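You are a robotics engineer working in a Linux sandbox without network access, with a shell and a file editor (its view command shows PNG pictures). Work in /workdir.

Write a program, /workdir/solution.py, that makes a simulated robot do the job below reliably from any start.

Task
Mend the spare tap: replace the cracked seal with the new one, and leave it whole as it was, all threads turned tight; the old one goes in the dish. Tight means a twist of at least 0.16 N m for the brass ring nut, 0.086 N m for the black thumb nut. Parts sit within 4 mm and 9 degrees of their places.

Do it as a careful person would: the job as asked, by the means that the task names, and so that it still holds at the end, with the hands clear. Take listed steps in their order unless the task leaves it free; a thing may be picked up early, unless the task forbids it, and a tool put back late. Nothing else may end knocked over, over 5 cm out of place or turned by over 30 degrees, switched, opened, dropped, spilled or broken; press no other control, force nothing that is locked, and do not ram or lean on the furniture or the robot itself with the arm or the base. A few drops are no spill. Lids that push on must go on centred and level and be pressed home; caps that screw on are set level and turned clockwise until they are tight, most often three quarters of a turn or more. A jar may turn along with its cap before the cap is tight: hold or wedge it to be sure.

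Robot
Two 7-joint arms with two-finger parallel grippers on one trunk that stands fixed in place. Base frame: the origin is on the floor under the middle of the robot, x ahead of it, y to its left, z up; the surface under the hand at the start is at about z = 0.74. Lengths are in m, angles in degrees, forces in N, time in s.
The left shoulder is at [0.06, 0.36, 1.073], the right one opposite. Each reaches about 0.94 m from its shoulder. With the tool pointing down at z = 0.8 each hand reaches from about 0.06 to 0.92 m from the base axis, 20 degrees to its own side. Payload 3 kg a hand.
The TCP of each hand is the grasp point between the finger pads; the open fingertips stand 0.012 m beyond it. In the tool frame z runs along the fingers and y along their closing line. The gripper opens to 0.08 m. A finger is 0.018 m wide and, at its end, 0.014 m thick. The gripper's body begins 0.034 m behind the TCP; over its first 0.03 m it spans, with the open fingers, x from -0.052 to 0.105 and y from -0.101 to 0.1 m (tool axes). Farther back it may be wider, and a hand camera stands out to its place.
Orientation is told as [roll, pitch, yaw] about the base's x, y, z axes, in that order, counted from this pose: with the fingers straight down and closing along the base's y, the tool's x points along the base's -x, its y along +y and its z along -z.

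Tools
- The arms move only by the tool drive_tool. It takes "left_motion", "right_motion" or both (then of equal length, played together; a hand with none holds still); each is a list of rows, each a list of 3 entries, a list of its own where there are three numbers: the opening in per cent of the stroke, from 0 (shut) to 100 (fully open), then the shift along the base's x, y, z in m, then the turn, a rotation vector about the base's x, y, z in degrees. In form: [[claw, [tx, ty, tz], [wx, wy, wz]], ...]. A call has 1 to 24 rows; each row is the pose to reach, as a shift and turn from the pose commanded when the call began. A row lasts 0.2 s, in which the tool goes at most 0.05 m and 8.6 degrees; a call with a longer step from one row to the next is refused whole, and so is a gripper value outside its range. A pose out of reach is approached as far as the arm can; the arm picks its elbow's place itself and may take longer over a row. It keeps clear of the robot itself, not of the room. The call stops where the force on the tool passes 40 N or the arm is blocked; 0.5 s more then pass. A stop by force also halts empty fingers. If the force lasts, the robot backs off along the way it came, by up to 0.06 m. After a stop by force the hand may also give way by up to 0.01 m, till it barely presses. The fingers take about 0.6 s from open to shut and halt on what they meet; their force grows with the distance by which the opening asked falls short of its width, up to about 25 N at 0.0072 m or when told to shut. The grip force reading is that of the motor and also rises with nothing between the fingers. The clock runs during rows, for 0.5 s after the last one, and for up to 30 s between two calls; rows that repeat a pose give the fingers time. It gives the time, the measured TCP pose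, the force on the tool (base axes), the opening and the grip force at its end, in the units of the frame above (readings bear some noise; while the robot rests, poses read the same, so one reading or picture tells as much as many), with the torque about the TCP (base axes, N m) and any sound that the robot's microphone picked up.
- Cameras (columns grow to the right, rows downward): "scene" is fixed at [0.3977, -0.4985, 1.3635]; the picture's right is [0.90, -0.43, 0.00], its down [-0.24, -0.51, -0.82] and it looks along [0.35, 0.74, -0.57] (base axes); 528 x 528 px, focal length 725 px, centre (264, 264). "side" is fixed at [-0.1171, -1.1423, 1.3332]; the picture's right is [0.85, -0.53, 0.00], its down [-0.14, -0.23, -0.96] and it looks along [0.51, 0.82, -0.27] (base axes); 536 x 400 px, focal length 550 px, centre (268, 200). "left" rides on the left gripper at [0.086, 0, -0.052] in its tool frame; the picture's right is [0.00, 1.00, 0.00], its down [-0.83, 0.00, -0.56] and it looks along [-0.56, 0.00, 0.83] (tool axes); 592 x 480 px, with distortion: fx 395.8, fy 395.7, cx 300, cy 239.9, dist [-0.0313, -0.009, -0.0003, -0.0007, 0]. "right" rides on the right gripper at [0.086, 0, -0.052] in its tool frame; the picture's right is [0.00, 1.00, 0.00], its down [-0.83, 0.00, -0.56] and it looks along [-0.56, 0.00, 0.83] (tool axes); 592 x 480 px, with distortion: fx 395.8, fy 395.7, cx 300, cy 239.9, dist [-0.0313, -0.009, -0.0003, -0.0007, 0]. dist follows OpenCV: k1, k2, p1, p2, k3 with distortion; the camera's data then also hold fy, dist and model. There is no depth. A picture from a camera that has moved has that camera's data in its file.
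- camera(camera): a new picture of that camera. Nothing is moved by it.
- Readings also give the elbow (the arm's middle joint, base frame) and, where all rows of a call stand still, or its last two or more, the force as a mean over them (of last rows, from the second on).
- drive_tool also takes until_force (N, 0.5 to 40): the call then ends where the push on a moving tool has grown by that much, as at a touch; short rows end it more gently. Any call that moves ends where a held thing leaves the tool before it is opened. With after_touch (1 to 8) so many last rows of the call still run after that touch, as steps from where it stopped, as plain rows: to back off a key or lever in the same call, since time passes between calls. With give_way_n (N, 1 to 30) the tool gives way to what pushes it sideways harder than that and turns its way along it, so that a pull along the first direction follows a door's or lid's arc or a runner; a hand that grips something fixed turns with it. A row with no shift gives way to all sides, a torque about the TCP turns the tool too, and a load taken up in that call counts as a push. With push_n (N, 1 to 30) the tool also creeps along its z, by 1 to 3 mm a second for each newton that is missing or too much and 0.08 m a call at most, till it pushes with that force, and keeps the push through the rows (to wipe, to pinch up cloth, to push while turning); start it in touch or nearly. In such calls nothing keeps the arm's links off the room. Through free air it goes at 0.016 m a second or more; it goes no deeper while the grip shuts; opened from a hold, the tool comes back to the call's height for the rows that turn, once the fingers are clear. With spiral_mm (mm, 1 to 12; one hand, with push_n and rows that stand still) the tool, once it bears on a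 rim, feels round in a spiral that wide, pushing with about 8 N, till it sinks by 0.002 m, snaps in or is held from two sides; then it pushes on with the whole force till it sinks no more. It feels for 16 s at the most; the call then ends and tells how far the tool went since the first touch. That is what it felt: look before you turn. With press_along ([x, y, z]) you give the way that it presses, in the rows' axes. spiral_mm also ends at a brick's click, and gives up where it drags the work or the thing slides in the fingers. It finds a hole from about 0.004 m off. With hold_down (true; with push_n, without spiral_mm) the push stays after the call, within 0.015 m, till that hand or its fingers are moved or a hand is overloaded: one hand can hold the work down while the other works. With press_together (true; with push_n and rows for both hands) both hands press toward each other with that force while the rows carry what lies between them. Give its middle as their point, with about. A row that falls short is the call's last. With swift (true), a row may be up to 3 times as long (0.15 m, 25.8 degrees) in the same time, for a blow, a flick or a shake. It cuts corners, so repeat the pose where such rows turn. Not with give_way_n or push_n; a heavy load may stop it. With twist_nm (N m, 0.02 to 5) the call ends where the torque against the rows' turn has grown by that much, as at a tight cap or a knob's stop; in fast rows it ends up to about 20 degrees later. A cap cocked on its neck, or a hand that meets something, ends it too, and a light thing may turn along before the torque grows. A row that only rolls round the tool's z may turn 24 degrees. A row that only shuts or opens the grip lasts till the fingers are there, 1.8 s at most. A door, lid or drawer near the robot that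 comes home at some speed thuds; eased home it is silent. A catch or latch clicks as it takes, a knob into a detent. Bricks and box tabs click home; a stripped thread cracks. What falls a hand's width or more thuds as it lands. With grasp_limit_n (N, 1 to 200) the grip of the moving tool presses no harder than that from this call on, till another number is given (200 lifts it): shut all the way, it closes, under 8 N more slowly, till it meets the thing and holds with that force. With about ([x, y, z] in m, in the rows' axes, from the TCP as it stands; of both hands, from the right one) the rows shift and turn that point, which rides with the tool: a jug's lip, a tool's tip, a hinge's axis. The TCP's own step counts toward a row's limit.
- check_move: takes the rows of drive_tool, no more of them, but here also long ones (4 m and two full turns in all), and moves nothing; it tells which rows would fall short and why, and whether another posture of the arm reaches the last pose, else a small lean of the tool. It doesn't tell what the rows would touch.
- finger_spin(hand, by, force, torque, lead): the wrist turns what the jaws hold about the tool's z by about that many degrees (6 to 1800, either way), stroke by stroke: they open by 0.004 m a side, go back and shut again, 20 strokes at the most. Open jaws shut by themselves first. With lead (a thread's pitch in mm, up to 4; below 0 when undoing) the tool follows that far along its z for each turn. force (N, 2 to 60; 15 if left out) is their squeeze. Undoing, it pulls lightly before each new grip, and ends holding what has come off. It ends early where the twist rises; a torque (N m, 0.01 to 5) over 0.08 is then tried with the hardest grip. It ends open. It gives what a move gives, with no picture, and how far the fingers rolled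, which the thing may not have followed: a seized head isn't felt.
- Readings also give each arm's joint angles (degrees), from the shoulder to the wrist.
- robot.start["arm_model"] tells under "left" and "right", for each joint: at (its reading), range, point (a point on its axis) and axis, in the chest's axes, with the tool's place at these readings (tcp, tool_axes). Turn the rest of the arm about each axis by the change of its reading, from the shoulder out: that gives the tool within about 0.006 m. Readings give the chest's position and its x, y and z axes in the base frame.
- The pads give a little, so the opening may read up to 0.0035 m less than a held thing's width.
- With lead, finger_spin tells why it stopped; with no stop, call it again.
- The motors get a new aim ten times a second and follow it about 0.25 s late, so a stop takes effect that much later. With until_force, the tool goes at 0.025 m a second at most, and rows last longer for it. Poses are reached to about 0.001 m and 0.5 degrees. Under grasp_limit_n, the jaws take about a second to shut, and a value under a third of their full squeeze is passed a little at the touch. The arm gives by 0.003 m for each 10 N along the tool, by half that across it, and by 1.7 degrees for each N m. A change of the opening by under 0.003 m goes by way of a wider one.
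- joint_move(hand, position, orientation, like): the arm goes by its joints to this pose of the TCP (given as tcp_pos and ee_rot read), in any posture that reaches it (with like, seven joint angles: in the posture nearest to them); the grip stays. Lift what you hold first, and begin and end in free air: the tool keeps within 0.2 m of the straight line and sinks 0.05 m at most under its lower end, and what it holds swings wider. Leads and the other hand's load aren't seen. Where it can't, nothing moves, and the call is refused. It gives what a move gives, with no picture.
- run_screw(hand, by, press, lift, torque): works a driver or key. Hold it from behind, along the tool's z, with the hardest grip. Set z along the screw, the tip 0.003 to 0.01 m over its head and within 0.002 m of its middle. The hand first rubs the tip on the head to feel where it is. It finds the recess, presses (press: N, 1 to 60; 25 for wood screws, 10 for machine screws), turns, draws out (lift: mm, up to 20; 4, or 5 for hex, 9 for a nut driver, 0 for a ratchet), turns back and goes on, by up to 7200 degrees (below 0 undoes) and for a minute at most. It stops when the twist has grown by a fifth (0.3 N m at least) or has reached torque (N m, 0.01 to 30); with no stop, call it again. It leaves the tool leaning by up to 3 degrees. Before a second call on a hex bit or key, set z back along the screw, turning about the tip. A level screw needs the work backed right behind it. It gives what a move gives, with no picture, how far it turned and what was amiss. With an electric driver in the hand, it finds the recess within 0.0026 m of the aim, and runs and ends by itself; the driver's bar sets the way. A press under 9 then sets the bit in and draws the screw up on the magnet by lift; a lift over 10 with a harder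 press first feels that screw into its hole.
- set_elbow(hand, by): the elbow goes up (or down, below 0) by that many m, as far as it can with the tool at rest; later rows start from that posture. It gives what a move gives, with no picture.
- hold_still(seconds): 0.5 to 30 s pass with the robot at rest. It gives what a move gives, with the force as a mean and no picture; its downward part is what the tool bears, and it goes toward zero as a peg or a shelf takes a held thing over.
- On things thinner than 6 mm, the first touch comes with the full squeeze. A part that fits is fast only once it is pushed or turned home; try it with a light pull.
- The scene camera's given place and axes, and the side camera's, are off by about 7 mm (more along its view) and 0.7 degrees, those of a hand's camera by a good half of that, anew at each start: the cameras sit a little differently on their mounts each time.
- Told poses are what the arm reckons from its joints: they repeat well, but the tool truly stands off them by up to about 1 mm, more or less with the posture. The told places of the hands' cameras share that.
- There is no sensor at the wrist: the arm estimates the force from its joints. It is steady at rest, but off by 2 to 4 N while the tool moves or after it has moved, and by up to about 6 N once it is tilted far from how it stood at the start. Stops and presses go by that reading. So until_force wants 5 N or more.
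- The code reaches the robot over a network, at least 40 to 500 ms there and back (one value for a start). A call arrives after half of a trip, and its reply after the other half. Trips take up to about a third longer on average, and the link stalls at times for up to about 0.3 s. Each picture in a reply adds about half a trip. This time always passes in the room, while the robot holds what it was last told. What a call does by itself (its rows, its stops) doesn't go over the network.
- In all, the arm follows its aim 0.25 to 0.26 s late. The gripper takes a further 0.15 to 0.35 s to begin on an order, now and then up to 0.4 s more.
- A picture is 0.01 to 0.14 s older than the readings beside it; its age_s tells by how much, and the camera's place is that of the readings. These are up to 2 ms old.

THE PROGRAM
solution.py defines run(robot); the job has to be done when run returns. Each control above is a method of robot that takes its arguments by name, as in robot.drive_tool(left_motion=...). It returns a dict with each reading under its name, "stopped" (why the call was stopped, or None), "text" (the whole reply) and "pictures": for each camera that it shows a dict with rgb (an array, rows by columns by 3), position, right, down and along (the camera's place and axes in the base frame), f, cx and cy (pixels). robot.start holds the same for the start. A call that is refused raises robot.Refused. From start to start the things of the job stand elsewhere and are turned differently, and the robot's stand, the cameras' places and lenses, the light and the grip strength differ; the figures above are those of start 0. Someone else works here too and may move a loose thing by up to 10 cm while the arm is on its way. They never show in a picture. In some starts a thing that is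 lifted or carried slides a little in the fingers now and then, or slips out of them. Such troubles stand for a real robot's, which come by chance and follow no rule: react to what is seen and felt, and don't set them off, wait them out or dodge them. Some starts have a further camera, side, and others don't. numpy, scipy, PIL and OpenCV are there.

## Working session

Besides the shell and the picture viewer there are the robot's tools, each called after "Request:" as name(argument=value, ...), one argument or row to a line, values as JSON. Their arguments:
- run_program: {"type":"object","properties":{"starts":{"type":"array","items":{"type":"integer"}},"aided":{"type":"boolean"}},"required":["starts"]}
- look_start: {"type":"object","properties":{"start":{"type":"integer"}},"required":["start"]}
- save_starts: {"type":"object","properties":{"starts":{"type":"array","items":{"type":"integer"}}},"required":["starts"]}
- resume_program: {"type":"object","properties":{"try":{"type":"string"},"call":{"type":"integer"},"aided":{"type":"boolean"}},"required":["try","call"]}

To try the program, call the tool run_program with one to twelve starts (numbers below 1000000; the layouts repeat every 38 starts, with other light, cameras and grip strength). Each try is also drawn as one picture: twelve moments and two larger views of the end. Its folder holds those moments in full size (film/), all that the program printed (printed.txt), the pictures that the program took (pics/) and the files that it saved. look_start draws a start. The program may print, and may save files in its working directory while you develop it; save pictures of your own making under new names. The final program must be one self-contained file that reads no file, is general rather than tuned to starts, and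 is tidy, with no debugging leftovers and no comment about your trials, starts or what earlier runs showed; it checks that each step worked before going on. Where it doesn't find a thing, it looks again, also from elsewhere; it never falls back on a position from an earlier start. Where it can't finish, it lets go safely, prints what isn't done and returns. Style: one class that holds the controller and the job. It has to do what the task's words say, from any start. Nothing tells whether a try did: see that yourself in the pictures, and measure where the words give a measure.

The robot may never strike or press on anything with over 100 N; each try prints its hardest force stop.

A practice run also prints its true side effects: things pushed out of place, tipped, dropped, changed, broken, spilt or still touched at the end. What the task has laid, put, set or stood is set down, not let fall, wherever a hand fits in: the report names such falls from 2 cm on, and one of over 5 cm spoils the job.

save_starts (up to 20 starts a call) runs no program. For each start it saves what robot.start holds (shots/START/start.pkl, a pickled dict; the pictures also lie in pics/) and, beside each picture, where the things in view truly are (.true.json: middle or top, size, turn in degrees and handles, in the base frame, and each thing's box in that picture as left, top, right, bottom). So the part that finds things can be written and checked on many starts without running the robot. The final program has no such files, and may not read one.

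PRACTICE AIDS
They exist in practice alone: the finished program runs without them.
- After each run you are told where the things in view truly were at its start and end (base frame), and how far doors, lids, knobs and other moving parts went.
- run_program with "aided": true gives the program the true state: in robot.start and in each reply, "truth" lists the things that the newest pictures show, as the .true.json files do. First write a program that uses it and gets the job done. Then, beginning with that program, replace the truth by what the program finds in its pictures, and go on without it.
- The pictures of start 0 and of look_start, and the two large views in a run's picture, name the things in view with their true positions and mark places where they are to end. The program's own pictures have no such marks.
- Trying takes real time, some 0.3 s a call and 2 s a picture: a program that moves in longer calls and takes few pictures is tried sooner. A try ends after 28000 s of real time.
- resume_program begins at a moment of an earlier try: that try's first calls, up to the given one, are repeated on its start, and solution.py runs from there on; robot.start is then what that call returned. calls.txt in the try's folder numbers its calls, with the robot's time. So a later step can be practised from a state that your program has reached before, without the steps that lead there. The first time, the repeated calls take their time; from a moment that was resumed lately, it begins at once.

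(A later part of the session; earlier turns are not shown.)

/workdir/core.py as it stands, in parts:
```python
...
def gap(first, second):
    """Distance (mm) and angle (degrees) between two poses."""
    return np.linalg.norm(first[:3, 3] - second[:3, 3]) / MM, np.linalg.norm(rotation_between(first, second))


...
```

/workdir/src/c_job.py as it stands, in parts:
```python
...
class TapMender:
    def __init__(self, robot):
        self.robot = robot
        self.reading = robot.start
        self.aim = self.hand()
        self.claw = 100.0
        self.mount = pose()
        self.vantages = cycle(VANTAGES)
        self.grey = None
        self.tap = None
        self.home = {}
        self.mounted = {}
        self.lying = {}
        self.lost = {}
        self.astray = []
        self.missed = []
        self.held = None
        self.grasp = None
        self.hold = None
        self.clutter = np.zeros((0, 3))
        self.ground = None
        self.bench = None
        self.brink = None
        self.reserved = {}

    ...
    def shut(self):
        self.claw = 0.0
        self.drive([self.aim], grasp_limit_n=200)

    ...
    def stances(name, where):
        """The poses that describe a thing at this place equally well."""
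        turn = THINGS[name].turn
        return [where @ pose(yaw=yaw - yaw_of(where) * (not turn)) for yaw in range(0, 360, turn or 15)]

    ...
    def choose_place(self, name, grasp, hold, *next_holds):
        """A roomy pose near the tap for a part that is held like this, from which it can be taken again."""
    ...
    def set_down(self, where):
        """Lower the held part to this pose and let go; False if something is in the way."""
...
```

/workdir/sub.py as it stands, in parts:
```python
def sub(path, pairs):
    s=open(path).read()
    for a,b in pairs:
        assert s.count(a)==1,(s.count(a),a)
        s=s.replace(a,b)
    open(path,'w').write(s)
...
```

```bash
cd /workdir; sed -n 521,1030p src/c_job.py
```

```text
    def choose_grasp(self, name, holds):
        """The best way to take a part off the table that has not just failed, as its stance and a grip; or None."""
        on_plate = self.lying[name][2, 3] > self.tap[2, 3] + PLATE_TOP - 2 * MM
        obstacles = self.obstacles(name, "plate" if on_plate else None, slope=BACK_SLOPE)
        options = []
        for rank, hold in enumerate(holds):
            body = hand_points(hold.open)
            for stance in self.stances(name, self.lying[name]):
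                hand = stance @ hold.hand
                points = placed(hand, body)
                spare = room(obstacles, points)
                fresh = all(np.greater(gap(hand, missed), (6, 20)).any() for missed in self.missed)
                if spare and fresh and points[:, 2].min() > self.tap[2, 3] and self.reachable(hand):
                    effort = 0.01 * abs(yaw_of(hand)) + 0.1 * tilt_of(hand) + 0.4 * rank
                    options.append(((stance, hold), (spare + min(spare, 9 * MM)) / 2 / MM - effort))
        return best(options)[0] if options else None

    def choose_place(self, name, grasp, hold, *next_holds):
        """A roomy pose near the tap for a part that is held like this, from which it can be taken again."""
        turn = STACK.index(name) + 1 if name in STACK else len(STACK)
        obstacles = self.obstacles(name, fitted=STACK[turn:])
        shared = STACK[:turn] + ["seal"] * (name not in STACK)
        flip = np.array([1, 1, -1])
        booked = [space for key, space in self.reserved.items() if key not in shared]
        booked = relief(np.vstack([self.tap[:3, 3], *booked]) * flip)
        outline = THINGS[name].model[::3, :3]
        usual = yaw_of(self.work_stance(name, self.home[name], grasp, 0) @ grasp)
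        yaws = sorted(range(0, 360, 20), key=lambda yaw: abs(yaw_of(pose(yaw=yaw) @ grasp) - usual))[:11]
        if tilt_of(grasp) > 35:
            yaws = [LEAN_YAW - yaw_of(grasp)]
        far_end = outline[np.argmax(outline[:, 0])] * [0.95, 0, 0]
        options = []
        for rank, yaw in enumerate(yaws):
            part = placed(pose(yaw=yaw), outline)
            hands = [(pose(yaw=yaw) @ grasp, hold.open, LEAN_YAW)]
            hands += [(pose(yaw=yaw if THINGS[name].turn else later.stance) @ later.hand, later.open, later.stance)
                      for later in next_holds]
            places = self.bench[self.ground.query((self.bench + placed(pose(yaw=yaw), far_end))[:, :2])[0] < 0.008]
            spare = np.minimum(room(obstacles, part + places[:, None]), room(booked, (part + places[:, None]) * flip))
            for hand, opening, _ in hands:
                places, spare = places[spare > CELL], spare[spare > CELL]
                spare = np.minimum(spare, room(obstacles, placed(hand, hand_points(opening)) + places[:, None]))
            worth = (spare + np.minimum(spare, 12 * MM) - 0.02 * np.linalg.norm(places - self.tap[:3, 3], axis=1)
                     - 0.15 * np.maximum(0, self.brink + 0.1 - places[:, 0]) - 0.2 * MM * rank)
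            options += [(worth[k], places[k], yaw, hands) for k in np.flatnonzero(spare > CELL)]
        for _, place, yaw, hands in sorted(options, key=lambda option: -option[0]):
            if all(self.reachable(pose(place) @ hand, stance, 5) for hand, _, stance in hands):
                return pose(place, yaw)
        raise RuntimeError(f"there is no free place for the {name}")

    def reserve_places(self):
        """Keep room for the hand at the dish and the new seal, and for the two steps that need the most."""
        space = np.vstack([circle(radius, 5 if radius < 45 else 55, count=90) for radius in range(30, 101, 10)]) * MM
        self.reserved["hand"] = np.vstack([self.lying[name][:3, 3] + space for name in ("dish", "new seal")])
        hold = SEAL_GRIPS[0]
        place = self.choose_place("old seal", hold.hand, hold, RIM_GRIP)[:3, 3]
        hands = [placed(pose(place, used.stance) @ used.hand, hand_points(used.open)) for used in (hold, RIM_GRIP)]
        self.reserved["seal"] = np.vstack([*hands, place + SEAL[:, :3]])
        hold = THINGS["spout"].grips[0]
        self.reserved["spout"] = placed(self.choose_place("spout", hold.hand, hold), SPOUT[:, :3] * [1, 1, 0])

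    # ------------------------------------------------------------ work on the table

    def pick(self, name, holds):
        """Take a part off the table with the best of these grips; False if there is no room for any."""
        hidden = False
        for _ in range(ATTEMPTS):
            choice = self.choose_grasp(name, holds)
            if choice is None:
                return False
            stance, hold = choice
            self.claw = 100 * max(hold.open, 0.05) / STROKE
            self.travel(raised(stance @ hold.hand, HOVER))
            if not self.note(name, self.confirm(self.look(), name, stance)) and not hidden:
                hidden = gap(self.locate(name), stance)[0] < 3
                continue
            where = min(self.stances(name, self.lying[name]), key=lambda p: gap(p, stance)[1])
            if gap(where, stance)[0] > 8 or gap(where, stance)[1] > 6:
                continue
            self.claw = 100 * hold.open / STROKE
            self.missed.append(where @ hold.hand)
            self.move(raised(where @ hold.hand, 0.02))
            if self.feel(where @ hold.hand) and self.hand()[2, 3] > (where @ hold.hand)[2, 3] + 2 * MM:
                self.move(raised(self.aim, HOVER))
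                continue
            self.close_on(name, hold, where)
            self.missed.clear()
            self.move(raised(self.aim, self.carrying_height()))
            return True
        raise RuntimeError(f"the {name} could not be picked up")

    def set_down(self, where):
        """Lower the held part to this pose and let go; False if something is in the way."""
        name = self.held
        self.travel(raised(where @ self.grasp, self.carrying_height()))
        self.measure_grasp(self.look())
        hand = where @ self.grasp
        tips = placed(hand, np.vstack(fingers(self.hold.open)))[:, 2].min() - where[2, 3]
        hand = raised(hand, max(-1.5 * MM, 1.2 * MM - tips))
        self.move(raised(hand, 0.025))
        self.feel(hand)
        if self.hand()[2, 3] < hand[2, 3] + 6 * MM:
            self.let_go()
            self.lying[name] = where
        self.move(raised(self.aim, HOVER))
        return not self.held

    def park(self, *next_holds):
        """Put the held part down on a free place, and see where it lies."""
        name = self.held
        where = self.choose_place(name, self.grasp, self.hold, *next_holds)
        if not self.set_down(where):
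            self.clutter = np.vstack([self.clutter, placed(where, THINGS[name].model[::7, :3])])
            raise RuntimeError(f"something is in the way of the {name}")
        if name in STACK:
            self.reserved[name] = placed(raised(self.aim, -HOVER), hand_points(self.hold.open))
        if not self.note(name, self.confirm(self.look(), name, where)):
            self.locate(name)

    def take(self, name):
        """Get a part into the hand in any way, wherever it is."""
        if name in self.lost:
            self.search(name)
        if name in self.mounted:
            self.take_from_post(name)
        elif not self.pick(name, THINGS[name].grips):
            self.lost[name] = self.lying.pop(name)
            self.missed.clear()
            raise RuntimeError(f"there is no room to take hold of the {name}")

    def fetch(self, name, hold):
        """Get a part into the hand with this grip, shifting it first if it lies badly for that."""
        for _ in range(ATTEMPTS):
            if self.held == name and self.hold is hold:
                return
            if self.held:
                self.park(hold)
            if name in self.lost:
                self.search(name)
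            if name in self.mounted or not self.pick(name, [hold]):
                self.take(name)
        raise RuntimeError(f"the {name} cannot be got into the right grip")

    def shows_bore(self, view):
        """Whether the held thumb nut has its dark hole on top."""
        middle, round_it = (sample(view.colour, project(view, placed(self.held_pose(), circle(radius, 14) * MM)))[:, 0]
                            for radius in (1.2, 6.5))
        return np.median(round_it) - np.median(middle) > 0.35

    def turn_over(self):
        """Lay down the upturned thumb nut and tip it twice, each time far enough for it to fall on."""
        name, (back, forward) = self.held, TIP_GRIPS
        self.park(back, forward)
        where = pose(self.lying[name][:3, 3], TIP_YAW)
        self.claw = 100 * back.open / STROKE
        self.travel(raised(where @ back.hand, HOVER))
        self.move(raised(where @ back.hand, 0.02))
        self.feel(where @ back.hand)
        for pivot in (where, where @ pose((-14 * MM, 0, 0))):
            self.move(pivot @ back.hand)
            self.shut()
            self.move(raised(pivot @ back.hand, 0.01), raised(pivot @ forward.hand, 0.01), pivot @ forward.hand)
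            self.set_opening(back.open)
        self.move(raised(self.aim, 0.03), raised(where, HOVER))
        self.locate(name)

    # ------------------------------------------------------------ work on the tap

    def work_stance(self, name, where, grasp, yaw):
        """The stance of a part on the tap that brings the hand nearest to this yaw."""
        yaw = LEAN_YAW if tilt_of(grasp) > 35 else yaw
        if THINGS[name].turn == 0:
            return pose(where[:3, 3], yaw - yaw_of(grasp))
        return min(self.stances(name, where), key=lambda p: abs(yaw_of(p @ grasp) - yaw))

    def above_post(self, where):
        return raised(where, self.tap[2, 3] + CLEAR - where[2, 3])

    def is_seated(self, name, seen):
        """Whether a part that shows at this pose is home; it cannot be lower than that."""
        offset = (seen - self.home[name])[:3, 3]
        return np.linalg.norm([*offset[:2], max(0, offset[2])]) < 3 * MM

    def post_offset(self, view):
        """How far off the post shows from this posture of the arm."""
        where, score = fit([view], POST, self.tap, (1, 1, 0, 0, 0, 0))
        return np.r_[(where - self.tap)[:3, 3], 0, 0, 0] * (score > 0.35)

    def spin(self, name, by, **options):
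        """Turn a nut with the fingers; gives the reason why the turning ended, if any."""
        lead = THINGS[name].pitch * np.sign(by)
        self.reading = self.robot.finger_spin(hand="left", by=by, lead=float(lead), **options)
        self.aim = self.hand()
        self.claw = min(100.0, 100 * self.width() / STROKE)
        reason = self.reading["stopped"] or ""
        if "nothing" in reason or np.linalg.norm((self.aim - self.tap)[:2, 3]) > 8 * MM:
            self.lost[name] = self.mounted.pop(name)
            raise RuntimeError(f"the fingers lost the {name}")
        self.mounted[name] = self.aim @ np.linalg.inv(THINGS[name].grips[0].hand)
        return reason

    def take_from_post(self, name):
        """Take hold of the topmost part, undo it if it is a nut, and lift it clear."""
        hold, yaw = THINGS[name].grips[0], -60 * (name in NUTS)
        where = self.work_stance(name, self.mounted[name], hold.hand, yaw)
        self.claw = 100 * max(hold.open, 0.05) / STROKE
        self.travel(self.above_post(where) @ hold.hand)
        view = self.look()
        seen = self.see_mounted(view, name)
        seated = self.is_seated(name, seen)
        where = self.work_stance(name, pose((self.home[name] if seated else seen)[:3, 3], yaw_of(seen)), hold.hand, yaw)
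        if seated and tilt_of(hold.hand) > 35:
            where = nudged(where, self.post_offset(view))
        self.claw = 100 * hold.open / STROKE
        self.move(self.above_post(where) @ hold.hand, raised(where @ hold.hand, 0.02))
        self.feel(where @ hold.hand)
        if self.hand()[2, 3] > (where @ hold.hand)[2, 3] + 2.5 * MM:
            raise RuntimeError(f"the fingers do not get down round the {name}")
        if name in NUTS:
            self.undo(name)
            where = self.mounted[name]
        self.close_on(name, hold, where)
        clear = raised(self.aim, self.tap[2, 3] + CLEAR - where[2, 3])
        for _ in range(3):
            if not self.drive(course(self.aim, clear, 5 * MM), until_force=14):
                return
            self.wiggle(self.held_pose(), 5 * MM, 0.7 * MM, 0)
        self.mounted[name] = self.let_go()
        raise RuntimeError(f"the {name} does not come off")

    def undo(self, name):
        """Turn a nut off its thread, at whose very end it may jam until it is pulled."""
        for _ in range(ATTEMPTS):
            reason = self.spin(name, -1200, torque=0.7)
            if "come off" in reason:
                return
            if reason:
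                self.shut()
                if not self.resists_pull():
                    return
                self.set_opening(THINGS[name].grips[0].open)
        raise RuntimeError(f"the {name} does not come undone")

    def resists_pull(self):
        """Whether what the fingers hold stays down under a light pull."""
        level = self.hand()[2, 3]
        self.drive(course(self.aim, raised(self.aim, level + 4 * MM - self.aim[2, 3]), 2 * MM))
        resists = self.hand()[2, 3] - level < 2.6 * MM
        if resists:
            self.drive(course(self.aim, raised(self.aim, level - self.aim[2, 3]), 2 * MM))
        return resists

    def wiggle(self, start, rise, sway, twist):
        """Move the held part up or down while rocking it sideways in ever new directions."""
        count = 47
        poses = [nudged(start, np.r_[sway * (1, 0, -1, 0)[k % 4] * heading(20.5 * k) + rise * (k + 1) / count * UP,
                                     0, 0, np.radians(twist) * np.sin(k * np.pi / 6)]) for k in range(count)]
        self.drive([p @ self.grasp for p in poses + [raised(start, rise)]])

    def lower_onto_post(self, name, sway):
        """Bring the held part down the post; tells whether it got all the way."""
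        spec = THINGS[name]
        home = self.home[name]
        if name == "ring nut":
            home = pose(home[:3, 3], 60 - yaw_of(self.grasp))
        home = self.work_stance(name, home, self.grasp, 60 * (name in NUTS))
        self.travel(self.above_post(home) @ self.grasp)
        view = self.look()
        if not self.measure_grasp(view) or tilt_of(self.grasp @ np.linalg.inv(self.hold.hand)) > 12:
            self.park(self.hold)
            return False
        if name == "thumb nut" and self.shows_bore(view):
            print("  the thumb nut is upside down")
            self.turn_over()
            return False
        if tilt_of(self.grasp) > 35:
            home = nudged(home, self.post_offset(view))

        def at(height):
            return raised(home, (height - spec.seat) * MM)

        def height():
            return (self.held_pose()[2, 3] - self.tap[2, 3]) / MM

        top, bottom = spec.mouth
        self.move(at(STUD_TOP / MM + 8) @ self.grasp)
        self.feel(at(top) @ self.grasp)
        if height() > top + 2:
            return False
        self.wiggle(at(top), (bottom - top) * MM, sway, 4 * (name == "handle"))
        if height() > max(bottom, spec.rest) + 2:
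            return False
        for _ in range(3):
            if height() > spec.rest + 1:
                self.feel(at(spec.rest - 1) @ self.grasp)
            if height() < spec.rest + 2:
                self.measure_grasp(self.look())
                return height() < spec.rest + 2.2 and tilt_of(self.held_pose()) < 5
            self.wiggle(at(height()), -min(5, height() - spec.rest) * MM, 0.6 * sway, 0)
        return False

    def put_on_post(self, name):
        spec = THINGS[name]
        for sway in (1.3, 1.8, 1.0, 2.4, 1.5):
            self.fetch(name, spec.grips[0])
            if self.lower_onto_post(name, sway * MM) and (name not in NUTS or self.start_thread(name)):
                self.mounted[name] = self.let_go()
                return
            if self.held:
                self.move(raised(self.aim, max(0, self.tap[2, 3] + CLEAR - self.held_pose()[2, 3])))
        raise RuntimeError(f"the {name} does not go onto the post")

    def start_thread(self, name):
        """Give the held nut half a turn under light pressure; tells whether it then resists a light pull."""
        start = self.aim @ np.linalg.inv(self.grasp)
        start[2, 3] = self.held_pose()[2, 3] - 1.2 * MM
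        lead = THINGS[name].pitch * MM / 360
        self.drive([nudged(start, [0, 0, -lead * angle, 0, 0, -np.radians(angle)]) @ self.grasp
                    for angle in np.arange(7.5, 181, 7.5)])
        return self.resists_pull()

    def tighten(self, name):
        """Run a nut down with the fingers, and finish it with firm turns of the wrist."""
        spec = THINGS[name]
        hold = spec.grips[0]
        for _ in range(ATTEMPTS):
            height = self.grip_nut(name, 60)
            if height > 0.8 * MM:
                reason = ""
                while not reason and self.hand()[2, 3] > (self.home[name] @ hold.hand)[2, 3] - 1.5 * MM:
                    reason = self.spin(name, 720, torque=spec.twist, force=15)
                self.set_opening(hold.open)
                height = self.grip_nut(name, 60)
            if height < 2 * MM and self.proves_tight(name, height):
                return
        raise RuntimeError(f"the {name} does not get tight")

    def grip_nut(self, name, yaw):
        """Look at a nut on its thread and bring the open fingers round it; gives its height over its seat."""
        hold = THINGS[name].grips[0]
        self.mounted[name] = pose([*self.tap[:2, 3], self.mounted[name][2, 3]], yaw_of(self.mounted[name]))
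        where = self.work_stance(name, pose(self.mounted[name][:3, 3]), hold.hand, 0)
        self.claw = 100 * hold.open / STROKE
        self.move(raised(self.aim, max(0, where[2, 3] + 0.045 - self.aim[2, 3])))
        self.travel(raised(where @ hold.hand, 0.031))
        seen = self.see_mounted(self.look(), name)
        self.mounted[name] = pose([*self.tap[:2, 3], max(seen[2, 3], self.home[name][2, 3])], yaw_of(seen))
        where = self.work_stance(name, self.mounted[name], hold.hand, yaw)
        self.move(raised(where @ hold.hand, 0.025))
        self.feel(where @ hold.hand)
        return seen[2, 3] - self.home[name][2, 3]

    def wrench(self, name, angle, swing, **options):
        """Shut the fingers on a nut and turn them clockwise; tells whether the twist stopped them."""
        self.shut()
        stopped = self.drive(course(self.aim, self.aim @ pose(yaw=-angle), swing=swing), **options)
        self.set_opening(THINGS[name].grips[0].open)
        return bool(stopped)

    def proves_tight(self, name, height):
        """Whether a nut at this height over its seat stands firm against more than the twist asked for.

        The wrist's torque reading is too coarse for small twists. So the ring nut is turned until the
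        reading rises well beyond its error, and the thumb nut until the firmly shut fingers slip on
        it, which shows when it sinks much less than they have turned.
        """
        if name == "ring nut":
            return any(self.wrench(name, 47, 2, twist_nm=PLAIN_TWIST) for _ in range(4))
        start = self.aim
        for _ in range(3):
            self.move(start)
            self.wrench(name, 180, 8)
        return height - self.grip_nut(name, 0) < 0.6 * MM

    def check_seat(self, name):
        """Back off and see that a part sits as it did at the start."""
        self.move(raised(self.aim, self.tap[2, 3] + CLEAR + 0.025 - self.aim[2, 3]))
        view = self.view_post() if tilt_of(self.aim) > 35 else self.look()
        seen = self.mounted[name] = self.see_mounted(view, name)
        turned = THINGS[name].turn == 360 and abs(wrapped(yaw_of(seen) - yaw_of(self.home[name]))) > 6
        return self.is_seated(name, seen) and tilt_of(seen) < (10 if name == "handle" else 5) and not turned

    # ------------------------------------------------------------ the job

    def remove(self, name):
        if name in self.lost:
            self.search(name)
        if name in self.mounted:
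            self.take_from_post(name)
        if self.held:
            self.park(*[RIM_GRIP] * (name == "old seal"))
        else:
            self.astray.append(name)

    def gather(self):
        """Lay aside the parts that fell on their way, now that the bare post leaves the hand most room."""
        while self.astray:
            name = self.astray[-1]
            if name in self.lost:
                self.search(name)
            if self.held or self.pick(name, THINGS[name].grips):
                self.park(THINGS[name].grips[0])
            self.astray.pop()

    def place_in_dish(self):
        """The pose for the pinched seal in the dish, with the fingers along its length if there is room."""
        dish, obstacles = self.lying["dish"], self.obstacles("dish")
        options = []
        for yaw in range(0, 360, 10):
            across = abs(np.cos(np.radians(yaw)))
            where = pose(dish[:3, 3] + DISH_FLOOR * UP, yaw_of(dish) + yaw) @ pose((0, -(2 + 8 * across ** 2) * MM, 0))
            spare = room(obstacles, placed(where @ self.grasp, hand_points(RIM_GRIP.open)))
            if spare and self.reachable(where @ self.grasp):
                options.append((where, min(spare, 12 * MM) - 8 * MM * across))
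        if not options:
            raise RuntimeError("the hand does not get into the dish")
        return best(options)[0]

    def old_seal_in_dish(self):
        """Look at the dish, and tell whether the old seal lies flat in it."""
        dish = self.locate("dish")
        seal = self.confirm(self.look(), "old seal", dish)
        return self.note("old seal", seal) and tilt_of(seal) < 7 and np.linalg.norm((seal - dish)[:2, 3]) < 0.025

    def discard_old_seal(self):
        name = "old seal"
        self.fetch(name, RIM_GRIP)
        for _ in range(ATTEMPTS):
            dish = self.lying["dish"] if "dish" in self.lying else self.locate("dish")
            where = self.place_in_dish()
            self.travel(raised(where @ self.grasp, HOVER + 0.02))
            seen = self.confirm(self.look(), "dish", dish)
            if not self.note("dish", seen):
                self.locate("dish")
            elif gap(seen, dish)[0] < 6 and abs(wrapped(yaw_of(seen) - yaw_of(dish), 180)) < 6:
                break
        else:
            raise RuntimeError("the dish does not stay where it was seen")
        if not (self.set_down(nudged(where, [*(seen - dish)[:2, 3], 0, 0, 0, 0])) and self.old_seal_in_dish()):
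            raise RuntimeError("the old seal did not get into the dish")

    def check_dish(self):
        if self.held or not self.old_seal_in_dish():
            self.discard_old_seal()

    def install(self, name):
        if name not in self.mounted:
            self.put_on_post(name)
        if name in NUTS:
            self.tighten(name)
        if not self.check_seat(name):
            self.take_from_post(name)
            raise RuntimeError(f"the {name} did not sit right")

    def back_off(self):
        """Raise the hand out of whatever it was doing."""
        self.aim = self.hand()
        if not self.held and self.claw < 100 * self.width() / STROKE + 5:
            self.set_opening(self.width() + 0.012)
        table = TABLE_HEIGHT if self.tap is None else self.tap[2, 3]
        self.drive(course(self.aim, raised(self.aim, max(0, table + TRAVEL - self.aim[2, 3])), 0.01), until_force=20)

    def persist(self, action, *names):
        """Do a step, and take it up again from what is seen whatever goes wrong; tells whether it got done."""
        for attempt in range(ATTEMPTS):
            try:
                if attempt:
                    self.back_off()
                action(*names)
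                return True
            except Exception as trouble:
                print(f"  {trouble}")
        return False

    def withdraw(self):
        self.back_off()
        if self.held:
            self.park()
            self.back_off()
        self.set_opening(STROKE)
        clear = pose((0.5, 0.3, TABLE_HEIGHT + 0.32))
        self.move(clear) if self.tap is None else self.travel(clear)

    def run(self):
        """Do the steps in turn. A failure at the dish does not end the job, as the last step takes it up again."""
        steps = [("find the tap", self.survey), ("plan where to lay the parts", self.reserve_places)]
        steps += [(f"take off the {name}", self.remove, name) for name in STACK]
        steps += [("clear round the tap", self.gather), ("take off the old seal", self.remove, "old seal"),
                  ("put the old seal in the dish", self.persist, self.discard_old_seal)]
        steps += [(f"fit the {name}", self.install, name) for name in ["new seal"] + STACK[::-1]]
        steps += [("see that the old seal is still in the dish", self.check_dish)]
        self.move_right_hand_aside()
        for index, (label, *step) in enumerate(steps):
            print(label)
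            if not self.persist(*step):
                print("Not done: " + "; ".join(later[0] for later in steps[index:]))
                break
        else:
            print("The tap is mended.")
        if not self.persist(self.withdraw):
            print("Not done: move the hand clear")


def run(robot):
    TapMender(robot).run()
```

```bash
cd /workdir; cat > p.py <<'EOF'
from sub import sub
sub('src/c_job.py', [
("""        self.hold = None
        self.clutter""", """        self.hold = None
        self.source = None
        self.clutter"""),
("""        self.shut()
        self.lying.pop(name, None)
        self.mounted.pop(name, None)
""", """        self.shut()
        self.source = self.lying.pop(name, None)
        self.mounted.pop(name, None)
"""),
('''        """Put the held part down on a free place, and see where it lies."""
        name = self.held
        where = self.choose_place(name, self.grasp, self.hold, *next_holds)
''', '''        """Put the held part down on a free place, and see where it lies; without one, put it back."""
        name = self.held
        try:
            where = self.choose_place(name, self.grasp, self.hold, *next_holds)
        except RuntimeError:
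            self.put_back()
            raise
'''),
('''    def take(self, name):
''', '''    def put_back(self):
        """Return the held part to where it lay on the table, and note that this grip leads nowhere."""
        if self.source is not None:
            where = min(self.stances(self.held, self.source), key=lambda p: gap(p, self.source_stance)[1])
            self.missed.append(where @ self.grasp)
            self.set_down(where)

    def take(self, name):
'''),
])
EOF
echo skip; grep -n "close_on" src/c_job.py
```

```text
skip
139:    def close_on(self, name, hold, where):
607:            self.close_on(name, hold, where)
743:        self.close_on(name, hold, where)
```

```bash
cd /workdir; cat > p.py <<'EOF'
from sub import sub
sub('src/c_job.py', [
("""        self.hold = None
        self.clutter""", """        self.hold = None
        self.source = None
        self.clutter"""),
("""        self.shut()
        self.lying.pop(name, None)
        self.mounted.pop(name, None)
""", """        self.shut()
        self.source = where if name in self.lying else None
        self.lying.pop(name, None)
        self.mounted.pop(name, None)
"""),
('''        """Put the held part down on a free place, and see where it lies."""
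        name = self.held
        where = self.choose_place(name, self.grasp, self.hold, *next_holds)
''', '''        """Put the held part down on a free place, and see where it lies; if there is none, put it back."""
        name = self.held
        try:
            where = self.choose_place(name, self.grasp, self.hold, *next_holds)
        except RuntimeError:
            if self.source is not None:
                self.missed.append(self.source @ self.grasp)
                self.set_down(self.source)
            raise
'''),
])
EOF
python3 p.py; ./mk.sh final; awk 'length>120' solution.py | wc -l; wc -l solution.py; cp solution.py final_042.py; rm -rf src_042; cp -r src src_042
```

```text
0
1509 solution.py
```

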